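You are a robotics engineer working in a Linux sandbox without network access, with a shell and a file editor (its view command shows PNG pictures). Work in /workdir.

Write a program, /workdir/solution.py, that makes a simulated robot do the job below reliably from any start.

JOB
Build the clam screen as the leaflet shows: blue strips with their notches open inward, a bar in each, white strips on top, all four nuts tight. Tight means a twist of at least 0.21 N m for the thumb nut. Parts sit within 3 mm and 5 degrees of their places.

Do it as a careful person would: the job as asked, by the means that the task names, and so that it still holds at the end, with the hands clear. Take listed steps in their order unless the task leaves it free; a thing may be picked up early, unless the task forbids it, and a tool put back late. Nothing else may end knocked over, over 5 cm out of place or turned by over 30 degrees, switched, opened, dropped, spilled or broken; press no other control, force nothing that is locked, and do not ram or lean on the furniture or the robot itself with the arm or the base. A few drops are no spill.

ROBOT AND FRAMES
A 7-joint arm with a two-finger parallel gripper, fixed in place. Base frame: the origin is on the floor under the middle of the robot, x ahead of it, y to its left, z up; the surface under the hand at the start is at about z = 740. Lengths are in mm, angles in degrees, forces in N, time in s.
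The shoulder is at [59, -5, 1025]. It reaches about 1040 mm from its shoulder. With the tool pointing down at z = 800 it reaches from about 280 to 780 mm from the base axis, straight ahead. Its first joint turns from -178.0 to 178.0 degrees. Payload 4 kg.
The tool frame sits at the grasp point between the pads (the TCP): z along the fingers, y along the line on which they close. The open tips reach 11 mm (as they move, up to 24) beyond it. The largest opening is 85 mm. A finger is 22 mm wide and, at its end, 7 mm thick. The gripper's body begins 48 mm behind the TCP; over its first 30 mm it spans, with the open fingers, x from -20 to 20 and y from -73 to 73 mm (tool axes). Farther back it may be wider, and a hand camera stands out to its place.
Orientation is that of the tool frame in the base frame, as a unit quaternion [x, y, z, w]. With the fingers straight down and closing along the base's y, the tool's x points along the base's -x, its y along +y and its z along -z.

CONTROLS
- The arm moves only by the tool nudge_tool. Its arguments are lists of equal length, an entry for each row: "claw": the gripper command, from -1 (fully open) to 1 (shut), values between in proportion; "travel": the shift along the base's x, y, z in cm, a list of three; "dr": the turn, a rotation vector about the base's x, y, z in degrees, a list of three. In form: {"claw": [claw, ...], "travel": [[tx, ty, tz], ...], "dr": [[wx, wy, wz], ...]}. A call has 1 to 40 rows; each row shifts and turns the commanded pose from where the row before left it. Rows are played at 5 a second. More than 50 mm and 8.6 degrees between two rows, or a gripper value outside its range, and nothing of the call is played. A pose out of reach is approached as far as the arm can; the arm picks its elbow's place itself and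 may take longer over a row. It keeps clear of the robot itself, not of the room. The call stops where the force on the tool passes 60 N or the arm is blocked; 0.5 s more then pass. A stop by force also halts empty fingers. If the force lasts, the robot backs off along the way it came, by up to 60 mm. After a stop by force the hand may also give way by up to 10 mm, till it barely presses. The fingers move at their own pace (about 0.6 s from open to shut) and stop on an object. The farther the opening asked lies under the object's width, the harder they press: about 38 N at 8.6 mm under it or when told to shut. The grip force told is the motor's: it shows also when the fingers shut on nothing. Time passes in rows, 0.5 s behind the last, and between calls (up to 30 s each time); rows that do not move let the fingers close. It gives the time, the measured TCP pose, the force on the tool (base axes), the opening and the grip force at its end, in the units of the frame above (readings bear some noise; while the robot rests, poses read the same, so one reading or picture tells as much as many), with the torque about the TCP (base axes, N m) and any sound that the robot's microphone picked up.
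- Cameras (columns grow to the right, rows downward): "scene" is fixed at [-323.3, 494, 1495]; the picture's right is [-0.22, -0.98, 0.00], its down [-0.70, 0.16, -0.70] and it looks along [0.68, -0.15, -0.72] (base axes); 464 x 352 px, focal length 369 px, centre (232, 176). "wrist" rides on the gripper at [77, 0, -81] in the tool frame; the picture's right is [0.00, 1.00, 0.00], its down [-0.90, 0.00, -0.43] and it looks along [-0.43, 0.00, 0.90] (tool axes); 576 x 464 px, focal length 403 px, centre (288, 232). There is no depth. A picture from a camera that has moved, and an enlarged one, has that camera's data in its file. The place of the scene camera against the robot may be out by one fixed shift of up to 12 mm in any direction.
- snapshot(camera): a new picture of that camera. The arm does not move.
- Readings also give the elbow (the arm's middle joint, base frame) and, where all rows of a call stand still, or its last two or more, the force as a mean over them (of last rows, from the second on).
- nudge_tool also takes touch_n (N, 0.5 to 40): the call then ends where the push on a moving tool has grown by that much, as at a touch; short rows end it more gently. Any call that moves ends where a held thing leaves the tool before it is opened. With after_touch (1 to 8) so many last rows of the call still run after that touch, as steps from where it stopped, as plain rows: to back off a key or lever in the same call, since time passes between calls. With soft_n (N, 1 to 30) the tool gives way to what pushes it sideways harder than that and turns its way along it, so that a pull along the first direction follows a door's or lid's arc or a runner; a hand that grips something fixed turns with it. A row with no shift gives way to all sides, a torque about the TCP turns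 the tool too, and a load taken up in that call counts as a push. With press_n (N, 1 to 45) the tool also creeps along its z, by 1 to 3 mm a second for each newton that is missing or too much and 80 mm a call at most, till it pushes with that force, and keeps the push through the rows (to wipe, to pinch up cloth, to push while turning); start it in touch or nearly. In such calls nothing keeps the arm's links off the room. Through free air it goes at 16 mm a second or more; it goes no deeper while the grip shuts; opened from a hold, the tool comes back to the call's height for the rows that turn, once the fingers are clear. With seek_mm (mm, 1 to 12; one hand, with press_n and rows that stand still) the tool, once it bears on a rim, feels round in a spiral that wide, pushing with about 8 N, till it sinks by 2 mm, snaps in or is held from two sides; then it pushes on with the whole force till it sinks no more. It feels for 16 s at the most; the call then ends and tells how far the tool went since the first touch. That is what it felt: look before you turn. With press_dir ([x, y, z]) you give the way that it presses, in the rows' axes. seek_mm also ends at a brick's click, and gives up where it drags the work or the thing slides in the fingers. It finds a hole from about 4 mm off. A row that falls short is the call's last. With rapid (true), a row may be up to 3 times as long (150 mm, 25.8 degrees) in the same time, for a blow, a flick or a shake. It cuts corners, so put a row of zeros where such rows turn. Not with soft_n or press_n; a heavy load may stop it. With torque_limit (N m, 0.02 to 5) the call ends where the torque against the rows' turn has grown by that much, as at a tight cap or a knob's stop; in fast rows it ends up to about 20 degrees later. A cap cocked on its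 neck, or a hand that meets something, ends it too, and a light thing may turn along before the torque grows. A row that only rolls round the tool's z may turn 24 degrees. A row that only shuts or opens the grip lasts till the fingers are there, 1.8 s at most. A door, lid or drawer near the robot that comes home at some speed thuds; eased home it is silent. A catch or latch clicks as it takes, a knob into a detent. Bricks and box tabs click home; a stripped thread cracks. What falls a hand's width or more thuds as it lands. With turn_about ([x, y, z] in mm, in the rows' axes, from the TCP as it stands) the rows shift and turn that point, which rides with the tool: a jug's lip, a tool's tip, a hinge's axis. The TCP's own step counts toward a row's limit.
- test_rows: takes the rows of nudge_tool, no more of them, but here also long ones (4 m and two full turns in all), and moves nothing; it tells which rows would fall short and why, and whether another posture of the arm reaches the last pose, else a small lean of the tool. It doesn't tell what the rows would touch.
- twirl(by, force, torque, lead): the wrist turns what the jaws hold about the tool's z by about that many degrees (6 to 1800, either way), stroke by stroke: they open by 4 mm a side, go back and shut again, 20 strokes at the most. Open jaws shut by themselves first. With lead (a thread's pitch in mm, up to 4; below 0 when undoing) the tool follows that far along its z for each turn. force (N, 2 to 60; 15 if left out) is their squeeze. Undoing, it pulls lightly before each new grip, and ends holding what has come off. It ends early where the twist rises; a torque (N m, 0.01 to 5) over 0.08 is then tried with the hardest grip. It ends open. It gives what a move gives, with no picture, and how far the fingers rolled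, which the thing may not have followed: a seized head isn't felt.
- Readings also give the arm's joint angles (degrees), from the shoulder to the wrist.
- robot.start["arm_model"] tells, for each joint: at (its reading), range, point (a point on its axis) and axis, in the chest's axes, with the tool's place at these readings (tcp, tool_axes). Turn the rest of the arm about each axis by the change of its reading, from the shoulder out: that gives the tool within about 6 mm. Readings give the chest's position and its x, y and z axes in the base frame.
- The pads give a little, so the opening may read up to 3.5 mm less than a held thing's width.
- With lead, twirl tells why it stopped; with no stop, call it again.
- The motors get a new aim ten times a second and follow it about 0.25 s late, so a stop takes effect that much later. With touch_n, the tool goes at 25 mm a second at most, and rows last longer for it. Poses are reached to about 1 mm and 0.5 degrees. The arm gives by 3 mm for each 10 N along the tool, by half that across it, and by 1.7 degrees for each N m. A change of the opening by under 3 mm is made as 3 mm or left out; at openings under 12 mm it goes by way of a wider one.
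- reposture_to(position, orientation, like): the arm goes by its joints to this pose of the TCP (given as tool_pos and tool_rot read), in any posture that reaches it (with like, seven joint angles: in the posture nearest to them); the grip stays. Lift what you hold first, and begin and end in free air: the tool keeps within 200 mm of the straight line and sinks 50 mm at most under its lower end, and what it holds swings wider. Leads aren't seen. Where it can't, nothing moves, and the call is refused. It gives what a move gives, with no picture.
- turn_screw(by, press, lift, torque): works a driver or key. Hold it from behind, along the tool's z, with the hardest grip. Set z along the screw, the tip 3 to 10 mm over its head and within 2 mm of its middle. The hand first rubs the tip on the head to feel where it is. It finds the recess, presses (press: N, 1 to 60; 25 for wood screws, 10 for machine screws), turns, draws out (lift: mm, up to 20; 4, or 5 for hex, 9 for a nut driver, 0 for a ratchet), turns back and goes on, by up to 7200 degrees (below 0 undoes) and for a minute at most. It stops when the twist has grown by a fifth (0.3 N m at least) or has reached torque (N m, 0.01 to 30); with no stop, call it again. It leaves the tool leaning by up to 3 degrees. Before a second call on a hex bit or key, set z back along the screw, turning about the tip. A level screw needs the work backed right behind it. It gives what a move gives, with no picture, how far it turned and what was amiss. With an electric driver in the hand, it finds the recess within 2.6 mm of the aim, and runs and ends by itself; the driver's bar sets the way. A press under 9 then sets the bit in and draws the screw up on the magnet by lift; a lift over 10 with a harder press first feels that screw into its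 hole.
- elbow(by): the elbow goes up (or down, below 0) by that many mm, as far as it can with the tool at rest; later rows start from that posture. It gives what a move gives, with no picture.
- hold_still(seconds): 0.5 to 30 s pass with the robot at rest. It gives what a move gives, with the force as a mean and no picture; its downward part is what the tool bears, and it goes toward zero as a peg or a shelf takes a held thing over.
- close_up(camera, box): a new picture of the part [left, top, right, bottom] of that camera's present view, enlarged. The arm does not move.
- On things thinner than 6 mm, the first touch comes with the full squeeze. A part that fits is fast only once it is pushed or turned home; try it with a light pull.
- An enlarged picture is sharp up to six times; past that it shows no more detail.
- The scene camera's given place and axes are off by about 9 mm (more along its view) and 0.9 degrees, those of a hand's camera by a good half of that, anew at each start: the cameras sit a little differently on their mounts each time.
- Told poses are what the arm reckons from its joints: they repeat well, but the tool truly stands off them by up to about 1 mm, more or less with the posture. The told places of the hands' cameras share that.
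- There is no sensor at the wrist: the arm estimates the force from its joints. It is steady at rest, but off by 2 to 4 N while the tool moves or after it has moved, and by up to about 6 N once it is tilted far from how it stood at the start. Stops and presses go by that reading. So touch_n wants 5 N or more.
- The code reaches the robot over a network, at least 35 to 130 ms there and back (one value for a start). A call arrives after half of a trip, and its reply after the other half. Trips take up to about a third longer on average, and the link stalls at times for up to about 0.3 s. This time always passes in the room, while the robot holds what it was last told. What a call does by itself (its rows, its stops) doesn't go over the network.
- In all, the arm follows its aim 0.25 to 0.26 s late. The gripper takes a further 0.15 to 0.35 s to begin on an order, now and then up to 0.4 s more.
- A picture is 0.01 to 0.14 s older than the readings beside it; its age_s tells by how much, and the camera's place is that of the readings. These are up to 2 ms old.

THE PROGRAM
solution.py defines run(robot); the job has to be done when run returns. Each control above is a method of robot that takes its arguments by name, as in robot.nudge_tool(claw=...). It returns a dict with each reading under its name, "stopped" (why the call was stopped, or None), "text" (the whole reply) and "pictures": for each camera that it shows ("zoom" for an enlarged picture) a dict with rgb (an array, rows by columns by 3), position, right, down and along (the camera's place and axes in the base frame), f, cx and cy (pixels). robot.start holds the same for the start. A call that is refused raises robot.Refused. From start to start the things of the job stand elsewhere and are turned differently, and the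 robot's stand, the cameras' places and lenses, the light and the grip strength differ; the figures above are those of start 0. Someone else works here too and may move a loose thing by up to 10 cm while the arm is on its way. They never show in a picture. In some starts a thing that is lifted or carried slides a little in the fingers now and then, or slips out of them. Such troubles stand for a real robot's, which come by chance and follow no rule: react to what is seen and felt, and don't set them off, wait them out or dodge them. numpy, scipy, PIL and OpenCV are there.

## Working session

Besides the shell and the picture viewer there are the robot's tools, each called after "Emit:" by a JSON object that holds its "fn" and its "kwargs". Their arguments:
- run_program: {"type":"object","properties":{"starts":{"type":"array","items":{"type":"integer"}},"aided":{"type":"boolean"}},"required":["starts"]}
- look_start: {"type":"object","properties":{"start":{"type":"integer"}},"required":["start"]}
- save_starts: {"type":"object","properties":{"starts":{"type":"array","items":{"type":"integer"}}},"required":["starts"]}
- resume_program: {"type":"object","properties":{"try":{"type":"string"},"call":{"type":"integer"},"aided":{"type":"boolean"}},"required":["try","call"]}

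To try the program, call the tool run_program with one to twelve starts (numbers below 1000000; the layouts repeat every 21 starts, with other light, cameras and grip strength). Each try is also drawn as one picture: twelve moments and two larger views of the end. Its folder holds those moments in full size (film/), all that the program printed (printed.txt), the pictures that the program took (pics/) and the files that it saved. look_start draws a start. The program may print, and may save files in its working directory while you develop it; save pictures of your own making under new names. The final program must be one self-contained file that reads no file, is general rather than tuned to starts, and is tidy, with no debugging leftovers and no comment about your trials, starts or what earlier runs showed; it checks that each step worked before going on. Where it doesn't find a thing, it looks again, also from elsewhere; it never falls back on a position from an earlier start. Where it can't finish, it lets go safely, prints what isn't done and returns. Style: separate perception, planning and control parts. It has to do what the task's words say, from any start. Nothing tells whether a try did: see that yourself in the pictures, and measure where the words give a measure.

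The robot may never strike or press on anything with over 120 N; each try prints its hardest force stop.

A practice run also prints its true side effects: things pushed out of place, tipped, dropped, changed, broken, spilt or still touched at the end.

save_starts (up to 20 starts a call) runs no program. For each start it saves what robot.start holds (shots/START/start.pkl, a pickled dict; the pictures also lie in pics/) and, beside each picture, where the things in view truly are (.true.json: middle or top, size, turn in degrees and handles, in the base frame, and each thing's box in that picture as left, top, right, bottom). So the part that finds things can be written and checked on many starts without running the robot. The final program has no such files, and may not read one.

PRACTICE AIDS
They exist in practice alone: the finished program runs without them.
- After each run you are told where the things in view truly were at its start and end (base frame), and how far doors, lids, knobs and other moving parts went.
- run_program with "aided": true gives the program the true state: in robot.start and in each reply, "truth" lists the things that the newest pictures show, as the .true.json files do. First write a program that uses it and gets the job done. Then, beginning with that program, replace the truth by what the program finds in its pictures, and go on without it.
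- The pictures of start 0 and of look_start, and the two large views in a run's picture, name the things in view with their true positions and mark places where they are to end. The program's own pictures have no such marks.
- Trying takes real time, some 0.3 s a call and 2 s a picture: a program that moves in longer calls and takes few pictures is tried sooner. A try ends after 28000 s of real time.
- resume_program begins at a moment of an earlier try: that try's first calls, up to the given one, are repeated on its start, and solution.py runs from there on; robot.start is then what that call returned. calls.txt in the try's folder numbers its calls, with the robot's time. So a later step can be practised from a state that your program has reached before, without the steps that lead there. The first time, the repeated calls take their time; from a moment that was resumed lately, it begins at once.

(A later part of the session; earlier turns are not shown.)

Emit:
{"fn": "run_program", "kwargs": {"starts": [105,106,107,108,109,110,111,112,113,114], "aided": true}}

```text
start 105: the program ran to its end; ended at 23 s after 16 calls; force stops 0; side effects: none; picture: runs/009_start105/film.png
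truly, at the start (base frame, mm): screen frame middle [434.0, 371.0, 769.0], turned -48.0 degrees; steel bar middle [112.0, 705.0, 750.0], turned -34.0 degrees; steel bar middle [135.0, 685.0, 750.0], turned -34.0 degrees; steel bar middle [161.0, 669.0, 750.0], turned -34.0 degrees; steel bar middle [187.0, 656.0, 750.0], turned -34.0 degrees; steel bar middle [213.0, 639.0, 750.0], turned -34.0 degrees; steel bar middle [236.0, 620.0, 750.0], turned -34.0 degrees; steel bar middle [259.0, 601.0, 750.0], turned -34.0 degrees; steel bar middle [285.0, 585.0, 750.0], turned -34.0 degrees; notched strip middle [618.0, 240.0, 748.0], turned 43.0 degrees; clamp strip middle [831.0, 216.0, 745.0], turned -130.0 degrees; notched strip middle [660.0, 154.0, 748.0], turned 51.0 degrees; clamp strip middle [760.0, -23.0, 745.0], turned 24.0 degrees; thumb nut middle [297.0, 253.0, 748.0], turned -73.0 degrees; thumb nut middle [352.0, 211.0, 748.0], turned 87.0 degrees; thumb nut middle [147.0, 496.0, 748.0], turned -32.0 degrees
truly, at the end (base frame, mm): screen frame middle [434.0, 371.0, 769.0], turned -48.0 degrees; steel bar middle [112.0, 705.0, 750.0], turned -34.0 degrees; steel bar middle [135.0, 685.0, 750.0], turned -34.0 degrees; steel bar middle [161.0, 669.0, 750.0], turned -34.0 degrees; steel bar middle [187.0, 656.0, 750.0], turned -34.0 degrees; steel bar middle [213.0, 639.0, 750.0], turned -34.0 degrees; steel bar middle [236.0, 620.0, 750.0], turned -34.0 degrees; steel bar middle [259.0, 601.0, 750.0], turned -34.0 degrees; steel bar middle [285.0, 585.0, 750.0], turned -34.0 degrees; notched strip middle [618.0, 240.0, 748.0], turned 43.0 degrees; clamp strip middle [831.0, 216.0, 745.0], turned -130.0 degrees; notched strip middle [660.0, 154.0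, 748.0], turned 51.0 degrees; clamp strip middle [760.0, -23.0, 745.0], turned 24.0 degrees; thumb nut middle [297.0, 253.0, 748.0], turned -73.0 degrees; thumb nut middle [352.0, 211.0, 748.0], turned 87.0 degrees; thumb nut middle [147.0, 496.0, 748.0], turned -32.0 degrees
6.2 [157.3, 551.3, 1289.9] 0.2 [63.2, 14.1, -24.7, 56.2, 8.7, 76.7, -4.8] None
8.7 [434.9, 415.5, 1289.3] 1.0 [39.1, 13.3, -12.6, 56.3, 4.1, 76.8, -2.4] None
11.1 [597.7, 153.2, 1289.3] 1.5 [15.4, 12.6, 0.0, 56.8, -0.6, 76.6, 0.6] None
13.5 [598.0, -155.3, 1289.5] 1.1 [-7.9, 12.6, 12.8, 56.9, -5.3, 76.8, 3.4] None
15.9 [549.2, 0.1, 1219.0] 1.3 [3.6, 13.8, 5.7, 60.8, -2.0, 89.5, 1.8] None
18.5 [474.8, 259.5, 1218.7] 1.5 [26.1, 14.1, -8.2, 60.8, 2.1, 89.2, -1.3] None
20.9 [274.1, 440.5, 1219.3] 1.0 [51.3, 15.1, -18.8, 59.9, 5.9, 89.9, -4.0] None
23.2 [8.7, 487.2, 1218.5] 1.5 [75.3, 16.5, -31.6, 59.7, 10.6, 90.2, -7.0] None

start 106: the program ran to its end; ended at 24 s after 16 calls; force stops 0; side effects: none; picture: runs/009_start106/film.png
truly, at the start (base frame, mm): screen frame middle [507.0, 374.0, 769.0], turned -51.0 degrees; steel bar middle [249.0, 734.0, 750.0], turned -70.0 degrees; steel bar middle [256.0, 705.0, 750.0], turned -70.0 degrees; steel bar middle [268.0, 677.0, 750.0], turned -70.0 degrees; steel bar middle [281.0, 650.0, 750.0], turned -70.0 degrees; steel bar middle [292.0, 622.0, 750.0], turned -70.0 degrees; steel bar middle [299.0, 593.0, 750.0], turned -70.0 degrees; steel bar middle [307.0, 564.0, 750.0], turned -70.0 degrees; steel bar middle [319.0, 536.0, 750.0], turned -70.0 degrees; notched strip middle [606.0, 156.0, 748.0], turned 41.0 degrees; clamp strip middle [726.0, 105.0, 745.0], turned 44.0 degrees; notched strip middle [683.0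, 154.0, 748.0], turned 47.0 degrees; clamp strip middle [837.0, 57.0, 745.0], turned 47.0 degrees; thumb nut middle [250.0, 437.0, 748.0], turned 81.0 degrees; thumb nut middle [277.0, 313.0, 748.0], turned 28.0 degrees; thumb nut middle [256.0, 367.0, 748.0], turned 106.0 degrees
truly, at the end (base frame, mm): screen frame middle [507.0, 374.0, 769.0], turned -51.0 degrees; steel bar middle [249.0, 734.0, 750.0], turned -70.0 degrees; steel bar middle [256.0, 705.0, 750.0], turned -70.0 degrees; steel bar middle [268.0, 677.0, 750.0], turned -70.0 degrees; steel bar middle [281.0, 650.0, 750.0], turned -70.0 degrees; steel bar middle [292.0, 622.0, 750.0], turned -70.0 degrees; steel bar middle [299.0, 593.0, 750.0], turned -70.0 degrees; steel bar middle [307.0, 564.0, 750.0], turned -70.0 degrees; steel bar middle [319.0, 536.0, 750.0], turned -70.0 degrees; notched strip middle [606.0, 156.0, 748.0], turned 41.0 degrees; clamp strip middle [726.0, 105.0, 745.0], turned 44.0 degrees; notched strip middle [683.0, 154.0, 748.0], turned 47.0 degrees; clamp strip middle [837.0, 57.0, 745.0], turned 47.0 degrees; thumb nut middle [250.0, 437.0, 748.0], turned 81.0 degrees; thumb nut middle [277.0, 313.0, 748.0], turned 28.0 degrees; thumb nut middle [256.0, 367.0, 748.0], turned 106.0 degrees
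6.2 [157.1, 551.1, 1289.2] 0.9 [59.1, 15.0, -32.0, 55.9, 12.6, 77.3, -6.6] None
8.6 [435.1, 415.7, 1288.6] 1.5 [34.5, 13.7, -19.8, 56.4, 7.2, 76.6, -3.8] None
11.4 [598.1, 153.7, 1289.1] 1.1 [11.1, 12.9, -6.9, 56.6, 2.3, 76.6, -1.3] None
14.0 [597.3, -155.0, 1289.0] 1.6 [-12.0, 12.4, 6.4, 57.3, -2.7, 76.3, 1.9] None
16.5 [549.3, -0.2, 1218.3] 1.8 [-0.4, 13.9, -0.3, 60.9, 0.2, 89.2, 0.2] None
19.0 [475.1, 259.9, 1218.6] 1.5 [22.6, 14.7, -13.6, 60.1, 4.0, 89.7, -2.7] None
21.4 [274.0, 440.1, 1219.3] 1.1 [46.6, 15.7, -26.3, 60.1, 8.6, 89.7, -5.6] None
23.9 [8.4, 487.2, 1218.9] 1.2 [72.2, 17.3, -37.7, 59.7, 13.7, 90.4, -8.9] None

start 107: the program ran to its end; ended at 25 s after 16 calls; force stops 0; side effects: none; picture: runs/009_start107/film.png
truly, at the start (base frame, mm): screen frame middle [381.0, 407.0, 769.0], turned -44.0 degrees; steel bar middle [-9.0, 639.0, 750.0], turned -17.0 degrees; steel bar middle [19.0, 627.0, 750.0], turned -17.0 degrees; steel bar middle [48.0, 619.0, 750.0], turned -17.0 degrees; steel bar middle [78.0, 614.0, 750.0], turned -17.0 degrees; steel bar middle [106.0, 606.0, 750.0], turned -17.0 degrees; steel bar middle [134.0, 594.0, 750.0], turned -17.0 degrees; steel bar middle [162.0, 583.0, 750.0], turned -17.0 degrees; steel bar middle [191.0, 575.0, 750.0], turned -17.0 degrees; notched strip middle [507.0, 211.0, 748.0], turned 50.0 degrees; clamp strip middle [653.0, 164.0, 745.0], turned 54.0 degrees; notched strip middle [572.0, 187.0, 748.0], turned 45.0 degrees; clamp strip middle [757.0, 94.0, 745.0], turned -120.0 degrees; thumb nut middle [279.0, 183.0, 748.0], turned 91.0 degrees; thumb nut middle [94.0, 337.0, 748.0], turned -89.0 degrees; thumb nut middle [234.0, 262.0, 748.0], turned 56.0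 degrees
truly, at the end (base frame, mm): screen frame middle [381.0, 407.0, 769.0], turned -44.0 degrees; steel bar middle [-9.0, 639.0, 750.0], turned -17.0 degrees; steel bar middle [19.0, 627.0, 750.0], turned -17.0 degrees; steel bar middle [48.0, 619.0, 750.0], turned -17.0 degrees; steel bar middle [78.0, 614.0, 750.0], turned -17.0 degrees; steel bar middle [106.0, 606.0, 750.0], turned -17.0 degrees; steel bar middle [134.0, 594.0, 750.0], turned -17.0 degrees; steel bar middle [162.0, 583.0, 750.0], turned -17.0 degrees; steel bar middle [191.0, 575.0, 750.0], turned -17.0 degrees; notched strip middle [507.0, 211.0, 748.0], turned 50.0 degrees; clamp strip middle [653.0, 164.0, 745.0], turned 54.0 degrees; notched strip middle [572.0, 187.0, 748.0], turned 45.0 degrees; clamp strip middle [757.0, 94.0, 745.0], turned -120.0 degrees; thumb nut middle [279.0, 183.0, 748.0], turned 91.0 degrees; thumb nut middle [94.0, 337.0, 748.0], turned -89.0 degrees; thumb nut middle [234.0, 262.0, 748.0], turned 56.0 degrees
6.2 [157.1, 551.2, 1288.6] 1.4 [72.9, 13.2, -10.3, 56.3, 3.6, 76.8, -2.2] None
8.8 [434.5, 415.3, 1289.0] 1.3 [50.6, 12.5, 4.5, 56.9, -2.2, 76.6, 1.4] None
11.5 [598.3, 153.3, 1289.1] 1.4 [26.4, 12.7, 16.1, 56.9, -6.2, 77.1, 3.8] None
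14.2 [597.8, -155.3, 1289.1] 1.4 [4.5, 13.0, 30.7, 57.8, -11.2, 77.0, 6.7] None
16.8 [549.3, -0.3, 1219.4] 1.0 [15.3, 13.8, 22.9, 61.5, -7.2, 89.5, 5.2] None
19.6 [475.2, 259.5, 1218.8] 1.3 [39.5, 13.7, 11.1, 61.2, -3.3, 89.3, 2.1] None
22.2 [273.9, 440.1, 1218.7] 1.6 [61.3, 13.9, -4.0, 60.9, 1.5, 89.1, -1.2] None
25.2 [8.0, 486.8, 1218.4] 1.9 [76.5, 16.2, -30.4, 60.0, 10.7, 90.0, -7.4] None

start 108: the program ran to its end; ended at 26 s after 16 calls; force stops 0; side effects: none; picture: runs/009_start108/film.png
truly, at the start (base frame, mm): screen frame middle [367.0, 364.0, 769.0], turned -49.0 degrees; steel bar middle [83.0, 676.0, 750.0], turned -34.0 degrees; steel bar middle [106.0, 657.0, 750.0], turned -34.0 degrees; steel bar middle [132.0, 641.0, 750.0], turned -34.0 degrees; steel bar middle [159.0, 627.0, 750.0], turned -34.0 degrees; steel bar middle [184.0, 611.0, 750.0], turned -34.0 degrees; steel bar middle [208.0, 592.0, 750.0], turned -34.0 degrees; steel bar middle [231.0, 573.0, 750.0], turned -34.0 degrees; steel bar middle [257.0, 558.0, 750.0], turned -34.0 degrees; notched strip middle [586.0, 190.0, 748.0], turned 45.0 degrees; clamp strip middle [710.0, 171.0, 745.0], turned 44.0 degrees; notched strip middle [583.0, 119.0, 748.0], turned 42.0 degrees; clamp strip middle [687.0, -13.0, 745.0], turned -154.0 degrees; thumb nut middle [28.0, 455.0, 748.0], turned 66.0 degrees; thumb nut middle [313.0, 159.0, 748.0], turned 98.0 degrees; thumb nut middle [380.0, 144.0, 748.0], turned -147.0 degrees
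truly, at the end (base frame, mm): screen frame middle [367.0, 364.0, 769.0], turned -49.0 degrees; steel bar middle [83.0, 676.0, 750.0], turned -34.0 degrees; steel bar middle [106.0, 657.0, 750.0], turned -34.0 degrees; steel bar middle [132.0, 641.0, 750.0], turned -34.0 degrees; steel bar middle [159.0, 627.0, 750.0], turned -34.0 degrees; steel bar middle [184.0, 611.0, 750.0], turned -34.0 degrees; steel bar middle [208.0, 592.0, 750.0], turned -34.0 degrees; steel bar middle [231.0, 573.0, 750.0], turned -34.0 degrees; steel bar middle [257.0, 558.0, 750.0], turned -34.0 degrees; notched strip middle [586.0, 190.0, 748.0], turned 45.0 degrees; clamp strip middle [710.0, 171.0, 745.0], turned 44.0 degrees; notched strip middle [583.0, 119.0, 748.0], turned 42.0 degrees; clamp strip middle [687.0, -13.0, 745.0], turned -154.0 degrees; thumb nut middle [28.0, 455.0, 748.0], turned 66.0 degrees; thumb nut middle [313.0, 159.0, 748.0], turned 98.0 degrees; thumb nut middle [380.0, 144.0, 748.0], turned -147.0 degrees
6.2 [157.0, 552.2, 1290.7] 1.0 [86.3, 12.7, 9.7, 56.5, -3.8, 76.9, 2.4] None
8.7 [435.0, 416.1, 1290.7] 0.8 [60.9, 12.9, 19.6, 56.6, -7.3, 77.4, 4.3] None
11.3 [598.2, 153.9, 1290.1] 0.5 [37.4, 13.4, 32.7, 57.0, -12.4, 77.9, 7.7] None
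14.0 [597.7, -154.8, 1290.2] 0.8 [13.5, 14.2, 45.2, 57.8, -17.2, 78.1, 10.3] None
16.5 [549.2, 0.0, 1220.3] 0.9 [26.2, 15.0, 39.9, 61.8, -13.0, 90.5, 9.6] None
19.2 [475.3, 260.1, 1220.5] 0.7 [50.4, 14.3, 27.5, 61.1, -8.7, 90.1, 6.5] None
21.8 [273.6, 440.8, 1220.5] 1.4 [74.3, 13.8, 15.0, 60.9, -4.5, 89.6, 3.2] None
25.5 [8.4, 487.3, 1219.8] 0.4 [74.2, 16.8, -34.1, 59.5, 12.1, 90.4, -7.8] None

start 109: the program ran to its end; ended at 24 s after 16 calls; force stops 0; side effects: none; picture: runs/009_start109/film.png
truly, at the start (base frame, mm): screen frame middle [452.0, 437.0, 769.0], turned -45.0 degrees; steel bar middle [199.0, 780.0, 750.0], turned -62.0 degrees; steel bar middle [210.0, 752.0, 750.0], turned -62.0 degrees; steel bar middle [226.0, 727.0, 750.0], turned -62.0 degrees; steel bar middle [243.0, 702.0, 750.0], turned -62.0 degrees; steel bar middle [258.0, 676.0, 750.0], turned -62.0 degrees; steel bar middle [270.0, 648.0, 750.0], turned -62.0 degrees; steel bar middle [281.0, 620.0, 750.0], turned -62.0 degrees; steel bar middle [297.0, 595.0, 750.0], turned -62.0 degrees; notched strip middle [639.0, 258.0, 748.0], turned 49.0 degrees; clamp strip middle [701.0, 172.0, 745.0], turned 46.0 degrees; notched strip middle [662.0, 194.0, 748.0], turned 44.0 degrees; clamp strip middle [763.0, 101.0, 745.0], turned 52.0 degrees; thumb nut middle [290.0, 353.0, 748.0], turned -142.0 degrees; thumb nut middle [205.0, 468.0, 748.0], turned 107.0 degrees; thumb nut middle [435.0, 202.0, 748.0], turned 89.0 degrees
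truly, at the end (base frame, mm): screen frame middle [452.0, 437.0, 769.0], turned -45.0 degrees; steel bar middle [199.0, 780.0, 750.0], turned -62.0 degrees; steel bar middle [210.0, 752.0, 750.0], turned -62.0 degrees; steel bar middle [226.0, 727.0, 750.0], turned -62.0 degrees; steel bar middle [243.0, 702.0, 750.0], turned -62.0 degrees; steel bar middle [258.0, 676.0, 750.0], turned -62.0 degrees; steel bar middle [270.0, 648.0, 750.0], turned -62.0 degrees; steel bar middle [281.0, 620.0, 750.0], turned -62.0 degrees; steel bar middle [297.0, 595.0, 750.0], turned -62.0 degrees; notched strip middle [639.0, 258.0, 748.0], turned 49.0 degrees; clamp strip middle [701.0, 172.0, 745.0], turned 46.0 degrees; notched strip middle [662.0, 194.0, 748.0], turned 44.0 degrees; clamp strip middle [763.0, 101.0, 745.0], turned 52.0 degrees; thumb nut middle [290.0, 353.0, 748.0], turned -142.0 degrees; thumb nut middle [205.0, 468.0, 748.0], turned 107.0 degrees; thumb nut middle [435.0, 202.0, 748.0], turned 89.0 degrees
6.2 [157.4, 551.2, 1289.5] 0.6 [61.0, 14.7, -28.8, 55.9, 10.9, 77.1, -5.9] None
8.6 [435.4, 416.0, 1289.3] 1.0 [36.6, 13.7, -16.6, 56.0, 6.0, 76.9, -3.3] None
11.2 [598.0, 154.1, 1288.9] 1.2 [13.0, 13.0, -3.9, 56.2, 1.0, 77.0, -0.4] None
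13.7 [597.8, -155.0, 1288.6] 1.6 [-10.1, 12.6, 9.2, 57.0, -3.6, 76.7, 2.5] None
16.1 [549.9, 0.6, 1218.1] 2.0 [1.4, 13.9, 2.3, 60.9, -0.8, 89.3, 0.6] None
18.5 [475.1, 260.5, 1218.1] 2.1 [24.4, 14.5, -11.3, 60.4, 3.6, 89.5, -2.5] None
21.1 [274.2, 441.2, 1218.9] 1.5 [48.0, 15.6, -24.3, 59.9, 8.2, 89.8, -5.1] None
23.6 [8.3, 487.5, 1218.9] 1.2 [72.9, 17.0, -36.1, 59.8, 12.7, 90.1, -8.3] None

start 110: the program ran to its end; ended at 25 s after 16 calls; force stops 0; side effects: none; picture: runs/009_start110/film.png
truly, at the start (base frame, mm): screen frame middle [421.0, 483.0, 769.0], turned -35.0 degrees; steel bar middle [37.0, 735.0, 750.0], turned -16.0 degrees; steel bar middle [65.0, 724.0, 750.0], turned -16.0 degrees; steel bar middle [94.0, 717.0, 750.0], turned -16.0 degrees; steel bar middle [124.0, 712.0, 750.0], turned -16.0 degrees; steel bar middle [153.0, 704.0, 750.0], turned -16.0 degrees; steel bar middle [181.0, 693.0, 750.0], turned -16.0 degrees; steel bar middle [209.0, 682.0, 750.0], turned -16.0 degrees; steel bar middle [238.0, 676.0, 750.0], turned -16.0 degrees; notched strip middle [527.0, 264.0, 748.0], turned 46.0 degrees; clamp strip middle [594.0, 177.0, 745.0], turned 44.0 degrees; notched strip middle [541.0, 204.0, 748.0], turned 43.0 degrees; clamp strip middle [660.0, 57.0, 745.0], turned -116.0 degrees; thumb nut middle [351.0, 260.0, 748.0], turned 152.0 degrees; thumb nut middle [251.0, 303.0, 748.0], turned 0.0 degrees; thumb nut middle [340.0, 334.0, 748.0], turned -124.0 degrees
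truly, at the end (base frame, mm): screen frame middle [421.0, 483.0, 769.0], turned -35.0 degrees; steel bar middle [37.0, 735.0, 750.0], turned -16.0 degrees; steel bar middle [65.0, 724.0, 750.0], turned -16.0 degrees; steel bar middle [94.0, 717.0, 750.0], turned -16.0 degrees; steel bar middle [124.0, 712.0, 750.0], turned -16.0 degrees; steel bar middle [153.0, 704.0, 750.0], turned -16.0 degrees; steel bar middle [181.0, 693.0, 750.0], turned -16.0 degrees; steel bar middle [209.0, 682.0, 750.0], turned -16.0 degrees; steel bar middle [238.0, 676.0, 750.0], turned -16.0 degrees; notched strip middle [527.0, 264.0, 748.0], turned 46.0 degrees; clamp strip middle [594.0, 177.0, 745.0], turned 44.0 degrees; notched strip middle [541.0, 204.0, 748.0], turned 43.0 degrees; clamp strip middle [660.0, 57.0, 745.0], turned -116.0 degrees; thumb nut middle [351.0, 260.0, 748.0], turned 152.0 degrees; thumb nut middle [251.0, 303.0, 748.0], turned 0.0 degrees; thumb nut middle [340.0, 334.0, 748.0], turned -124.0 degrees
6.6 [157.5, 551.6, 1290.1] 0.3 [84.5, 12.6, 7.0, 56.7, -2.7, 76.7, 1.9] None
9.0 [434.7, 415.6, 1290.1] 0.6 [61.7, 12.5, 20.5, 57.4, -7.4, 76.7, 4.4] None
11.4 [598.6, 153.9, 1289.4] 0.8 [38.7, 13.2, 34.0, 57.9, -12.4, 77.0, 7.7] None
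13.8 [598.6, -155.4, 1289.5] 1.2 [14.2, 14.3, 46.3, 58.1, -17.5, 77.8, 10.6] None
16.2 [549.9, -0.1, 1218.9] 1.1 [27.3, 15.5, 41.4, 61.6, -13.2, 90.7, 9.8] None
18.6 [475.1, 259.5, 1219.3] 0.8 [51.6, 14.2, 28.9, 61.6, -8.6, 89.7, 6.2] None
21.2 [274.4, 439.4, 1219.4] 1.2 [72.7, 13.6, 12.8, 61.2, -3.8, 89.4, 2.8] None
24.6 [8.6, 486.6, 1219.7] 0.8 [80.0, 15.3, -23.9, 60.1, 7.8, 89.7, -5.2] None

start 111: the program ran to its end; ended at 26 s after 16 calls; force stops 0; side effects: none; picture: runs/009_start111/film.png
truly, at the start (base frame, mm): screen frame middle [613.0, 460.0, 769.0], turned -60.0 degrees; steel bar middle [198.0, 666.0, 750.0], turned -28.0 degrees; steel bar middle [223.0, 650.0, 750.0], turned -28.0 degrees; steel bar middle [251.0, 637.0, 750.0], turned -28.0 degrees; steel bar middle [279.0, 626.0, 750.0], turned -28.0 degrees; steel bar middle [306.0, 613.0, 750.0], turned -28.0 degrees; steel bar middle [331.0, 597.0, 750.0], turned -28.0 degrees; steel bar middle [356.0, 581.0, 750.0], turned -28.0 degrees; steel bar middle [384.0, 568.0, 750.0], turned -28.0 degrees; notched strip middle [727.0, 266.0, 748.0], turned 46.0 degrees; clamp strip middle [874.0, 230.0, 745.0], turned 45.0 degrees; notched strip middle [837.0, 259.0, 748.0], turned -135.0 degrees; clamp strip middle [899.0, 156.0, 745.0], turned 41.0 degrees; thumb nut middle [482.0, 321.0, 748.0], turned -93.0 degrees; thumb nut middle [558.0, 264.0, 748.0], turned -56.0 degrees; thumb nut middle [556.0, 184.0, 748.0], turned 130.0 degrees
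truly, at the end (base frame, mm): screen frame middle [613.0, 460.0, 769.0], turned -60.0 degrees; steel bar middle [198.0, 666.0, 750.0], turned -28.0 degrees; steel bar middle [223.0, 650.0, 750.0], turned -28.0 degrees; steel bar middle [251.0, 637.0, 750.0], turned -28.0 degrees; steel bar middle [279.0, 626.0, 750.0], turned -28.0 degrees; steel bar middle [306.0, 613.0, 750.0], turned -28.0 degrees; steel bar middle [331.0, 597.0, 750.0], turned -28.0 degrees; steel bar middle [356.0, 581.0, 750.0], turned -28.0 degrees; steel bar middle [384.0, 568.0, 750.0], turned -28.0 degrees; notched strip middle [727.0, 266.0, 748.0], turned 46.0 degrees; clamp strip middle [874.0, 230.0, 745.0], turned 45.0 degrees; notched strip middle [837.0, 259.0, 748.0], turned -135.0 degrees; clamp strip middle [899.0, 156.0, 745.0], turned 41.0 degrees; thumb nut middle [482.0, 321.0, 748.0], turned -93.0 degrees; thumb nut middle [558.0, 264.0, 748.0], turned -56.0 degrees; thumb nut middle [556.0, 184.0, 748.0], turned 130.0 degrees
6.2 [157.0, 551.3, 1290.3] 0.4 [90.4, 12.6, 15.6, 57.0, -5.7, 76.8, 3.5] None
8.9 [434.8, 416.0, 1289.7] 0.4 [66.8, 13.1, 28.3, 57.1, -10.3, 77.5, 6.4] None
11.6 [598.9, 154.6, 1289.7] 0.7 [42.8, 14.2, 41.0, 57.3, -15.5, 78.3, 9.3] None
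14.3 [597.9, -154.4, 1290.1] 0.4 [17.3, 15.0, 51.4, 58.1, -19.6, 78.5, 11.6] None
16.9 [550.0, 0.3, 1219.6] 0.5 [30.2, 15.9, 46.1, 61.9, -15.0, 90.8, 10.9] None
19.4 [475.5, 260.3, 1219.4] 0.9 [53.8, 14.7, 32.9, 61.4, -10.5, 90.2, 7.6] None
22.0 [274.6, 440.7, 1219.8] 0.4 [77.5, 14.0, 20.0, 61.1, -6.1, 89.7, 4.6] None
25.7 [8.6, 487.3, 1219.3] 0.7 [79.3, 15.5, -25.0, 60.1, 8.2, 89.6, -5.5] None

start 112: the program ran to its end; ended at 27 s after 16 calls; force stops 0; side effects: none; picture: runs/009_start112/film.png
truly, at the start (base frame, mm): screen frame middle [450.0, 149.0, 769.0], turned -87.0 degrees; steel bar middle [521.0, 592.0, 750.0], turned -83.0 degrees; steel bar middle [522.0, 562.0, 750.0], turned -83.0 degrees; steel bar middle [527.0, 532.0, 750.0], turned -83.0 degrees; steel bar middle [534.0, 503.0, 750.0], turned -83.0 degrees; steel bar middle [538.0, 473.0, 750.0], turned -83.0 degrees; steel bar middle [538.0, 443.0, 750.0], turned -83.0 degrees; steel bar middle [539.0, 413.0, 750.0], turned -83.0 degrees; steel bar middle [545.0, 383.0, 750.0], turned -83.0 degrees; notched strip middle [455.0, -75.0, 748.0], turned 1.0 degrees; clamp strip middle [428.0, -175.0, 745.0], turned 1.0 degrees; notched strip middle [452.0, -124.0, 748.0], turned 0.0 degrees; clamp strip middle [559.0, -356.0, 745.0], turned 20.0 degrees; thumb nut middle [390.0, 403.0, 748.0], turned 152.0 degrees; thumb nut middle [264.0, -97.0, 748.0], turned -2.0 degrees; thumb nut middle [336.0, 389.0, 748.0], turned -99.0 degrees
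truly, at the end (base frame, mm): screen frame middle [450.0, 149.0, 769.0], turned -87.0 degrees; steel bar middle [521.0, 592.0, 750.0], turned -83.0 degrees; steel bar middle [522.0, 562.0, 750.0], turned -83.0 degrees; steel bar middle [527.0, 532.0, 750.0], turned -83.0 degrees; steel bar middle [534.0, 503.0, 750.0], turned -83.0 degrees; steel bar middle [538.0, 473.0, 750.0], turned -83.0 degrees; steel bar middle [538.0, 443.0, 750.0], turned -83.0 degrees; steel bar middle [539.0, 413.0, 750.0], turned -83.0 degrees; steel bar middle [545.0, 383.0, 750.0], turned -83.0 degrees; notched strip middle [455.0, -75.0, 748.0], turned 1.0 degrees; clamp strip middle [428.0, -175.0, 745.0], turned 1.0 degrees; notched strip middle [452.0, -124.0, 748.0], turned 0.0 degrees; clamp strip middle [559.0, -356.0, 745.0], turned 20.0 degrees; thumb nut middle [390.0, 403.0, 748.0], turned 152.0 degrees; thumb nut middle [264.0, -97.0, 748.0], turned -2.0 degrees; thumb nut middle [336.0, 389.0, 748.0], turned -99.0 degrees
6.6 [156.7, 551.2, 1290.1] 0.6 [77.9, 12.9, -2.7, 56.2, 0.6, 77.0, -0.3] None
9.3 [434.8, 416.1, 1289.7] 0.3 [55.8, 12.7, 12.0, 56.6, -4.5, 77.1, 3.1] None
12.0 [598.5, 154.1, 1290.3] 0.4 [31.2, 12.8, 22.9, 57.0, -8.4, 77.2, 5.3] None
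14.7 [598.4, -154.4, 1289.9] 0.1 [8.3, 13.4, 36.4, 57.8, -13.2, 77.3, 8.2] None
17.3 [549.1, -0.4, 1219.8] 1.0 [20.9, 14.5, 31.4, 61.3, -9.7, 90.3, 7.1] None
19.8 [475.0, 259.9, 1220.0] 0.6 [42.7, 13.8, 15.7, 61.0, -4.6, 89.6, 3.3] None
22.4 [274.0, 440.6, 1220.3] 0.9 [66.5, 14.1, 3.7, 60.3, -1.0, 89.9, 1.0] None
26.9 [8.1, 487.5, 1219.4] 0.9 [61.4, 22.8, -61.9, 59.0, 26.4, 93.5, -17.3] None

start 113: the program ran to its end; ended at 26 s after 16 calls; force stops 0; side effects: none; picture: runs/009_start113/film.png
truly, at the start (base frame, mm): screen frame middle [402.0, 526.0, 769.0], turned -54.0 degrees; steel bar middle [-30.0, 767.0, 750.0], turned -60.0 degrees; steel bar middle [-18.0, 740.0, 750.0], turned -60.0 degrees; steel bar middle [-2.0, 714.0, 750.0], turned -60.0 degrees; steel bar middle [16.0, 690.0, 750.0], turned -60.0 degrees; steel bar middle [31.0, 664.0, 750.0], turned -60.0 degrees; steel bar middle [44.0, 637.0, 750.0], turned -60.0 degrees; steel bar middle [56.0, 609.0, 750.0], turned -60.0 degrees; steel bar middle [72.0, 584.0, 750.0], turned -60.0 degrees; notched strip middle [483.0, 296.0, 748.0], turned 47.0 degrees; clamp strip middle [575.0, 195.0, 745.0], turned -120.0 degrees; notched strip middle [510.0, 254.0, 748.0], turned 44.0 degrees; clamp strip middle [761.0, 213.0, 745.0], turned 37.0 degrees; thumb nut middle [366.0, 305.0, 748.0], turned 74.0 degrees; thumb nut middle [285.0, 401.0, 748.0], turned 76.0 degrees; thumb nut middle [210.0, 414.0, 748.0], turned -39.0 degrees
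truly, at the end (base frame, mm): screen frame middle [402.0, 526.0, 769.0], turned -54.0 degrees; steel bar middle [-30.0, 767.0, 750.0], turned -60.0 degrees; steel bar middle [-18.0, 740.0, 750.0], turned -60.0 degrees; steel bar middle [-2.0, 714.0, 750.0], turned -60.0 degrees; steel bar middle [16.0, 690.0, 750.0], turned -60.0 degrees; steel bar middle [31.0, 664.0, 750.0], turned -60.0 degrees; steel bar middle [44.0, 637.0, 750.0], turned -60.0 degrees; steel bar middle [56.0, 609.0, 750.0], turned -60.0 degrees; steel bar middle [72.0, 584.0, 750.0], turned -60.0 degrees; notched strip middle [483.0, 296.0, 748.0], turned 47.0 degrees; clamp strip middle [575.0, 195.0, 745.0], turned -120.0 degrees; notched strip middle [510.0, 254.0, 748.0], turned 44.0 degrees; clamp strip middle [761.0, 213.0, 745.0], turned 37.0 degrees; thumb nut middle [366.0, 305.0, 748.0], turned 74.0 degrees; thumb nut middle [285.0, 401.0, 748.0], turned 76.0 degrees; thumb nut middle [210.0, 414.0, 748.0], turned -39.0 degrees
7.8 [156.8, 551.9, 1291.0] 1.2 [60.7, 15.2, -30.2, 54.9, 12.2, 78.1, -6.8] None
10.4 [435.0, 415.6, 1291.1] 1.3 [35.8, 13.9, -18.2, 55.5, 6.8, 77.4, -3.7] None
13.1 [598.3, 154.5, 1291.0] 1.0 [12.0, 13.0, -5.4, 56.1, 1.6, 76.9, -0.8] None
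15.5 [597.6, -154.6, 1290.8] 1.1 [-11.0, 12.4, 7.8, 56.9, -3.0, 76.6, 1.9] None
18.0 [549.2, 0.2, 1220.7] 1.1 [0.4, 13.7, 1.0, 60.8, -0.4, 89.3, 0.3] None
20.5 [474.7, 260.2, 1220.7] 1.2 [23.8, 14.6, -12.4, 59.9, 4.2, 89.8, -3.0] None
23.0 [273.8, 441.0, 1220.2] 1.2 [47.8, 15.9, -25.2, 59.3, 8.8, 90.5, -6.0] None
25.6 [8.4, 487.2, 1220.4] 0.6 [66.2, 19.7, -49.8, 59.0, 19.4, 91.8, -12.9] None

start 114: the program ran to its end; ended at 25 s after 16 calls; force stops 0; side effects: none; picture: runs/009_start114/film.png
truly, at the start (base frame, mm): screen frame middle [439.0, 386.0, 769.0], turned -130.0 degrees; steel bar middle [113.0, 683.0, 750.0], turned -34.0 degrees; steel bar middle [136.0, 664.0, 750.0], turned -34.0 degrees; steel bar middle [161.0, 648.0, 750.0], turned -34.0 degrees; steel bar middle [188.0, 634.0, 750.0], turned -34.0 degrees; steel bar middle [213.0, 617.0, 750.0], turned -34.0 degrees; steel bar middle [236.0, 598.0, 750.0], turned -34.0 degrees; steel bar middle [259.0, 579.0, 750.0], turned -34.0 degrees; steel bar middle [285.0, 563.0, 750.0], turned -34.0 degrees; notched strip middle [602.0, 284.0, 748.0], turned 54.0 degrees; clamp strip middle [660.0, 116.0, 745.0], turned 48.0 degrees; notched strip middle [632.0, 171.0, 748.0], turned 45.0 degrees; clamp strip middle [765.0, 38.0, 745.0], turned -145.0 degrees; thumb nut middle [147.0, 485.0, 748.0], turned -91.0 degrees; thumb nut middle [496.0, 108.0, 748.0], turned -113.0 degrees; thumb nut middle [184.0, 413.0, 748.0], turned -154.0 degrees
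truly, at the end (base frame, mm): screen frame middle [439.0, 386.0, 769.0], turned -130.0 degrees; steel bar middle [113.0, 683.0, 750.0], turned -34.0 degrees; steel bar middle [136.0, 664.0, 750.0], turned -34.0 degrees; steel bar middle [161.0, 648.0, 750.0], turned -34.0 degrees; steel bar middle [188.0, 634.0, 750.0], turned -34.0 degrees; steel bar middle [213.0, 617.0, 750.0], turned -34.0 degrees; steel bar middle [236.0, 598.0, 750.0], turned -34.0 degrees; steel bar middle [259.0, 579.0, 750.0], turned -34.0 degrees; steel bar middle [285.0, 563.0, 750.0], turned -34.0 degrees; notched strip middle [602.0, 284.0, 748.0], turned 54.0 degrees; clamp strip middle [660.0, 116.0, 745.0], turned 48.0 degrees; notched strip middle [632.0, 171.0, 748.0], turned 45.0 degrees; clamp strip middle [765.0, 38.0, 745.0], turned -145.0 degrees; thumb nut middle [147.0, 485.0, 748.0], turned -91.0 degrees; thumb nut middle [496.0, 108.0, 748.0], turned -113.0 degrees; thumb nut middle [184.0, 413.0, 748.0], turned -154.0 degrees
6.6 [157.0, 551.2, 1291.2] 1.3 [81.5, 12.9, 2.3, 56.0, -0.8, 77.3, 0.4] None
9.2 [434.8, 415.4, 1290.4] 0.9 [58.8, 12.5, 16.4, 57.1, -6.2, 76.9, 3.8] None
11.6 [598.4, 153.9, 1290.7] 0.8 [36.4, 13.4, 30.8, 56.8, -11.2, 78.0, 6.5] None
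14.1 [599.1, -155.4, 1290.7] 1.5 [11.6, 14.5, 42.6, 56.8, -16.2, 78.8, 9.3] None
16.5 [550.1, 0.1, 1220.0] 0.1 [22.9, 15.0, 34.5, 61.1, -10.8, 90.6, 7.9] None
19.0 [475.4, 259.4, 1220.1] 0.3 [46.7, 14.2, 21.6, 60.8, -6.3, 90.1, 4.4] None
21.4 [274.4, 440.6, 1220.8] 0.9 [69.9, 14.1, 8.9, 60.2, -2.8, 90.1, 1.8] None
24.6 [8.0, 487.0, 1220.0] 0.8 [79.4, 15.9, -25.8, 59.4, 9.1, 90.4, -6.0] None
```

```bash
cd /workdir && sed -i '/^        print(o/d' /tmp/collect_tail.py && cat src/00_head.py /tmp/collect_tail.py > solution.py
```

```text
(no output)
```

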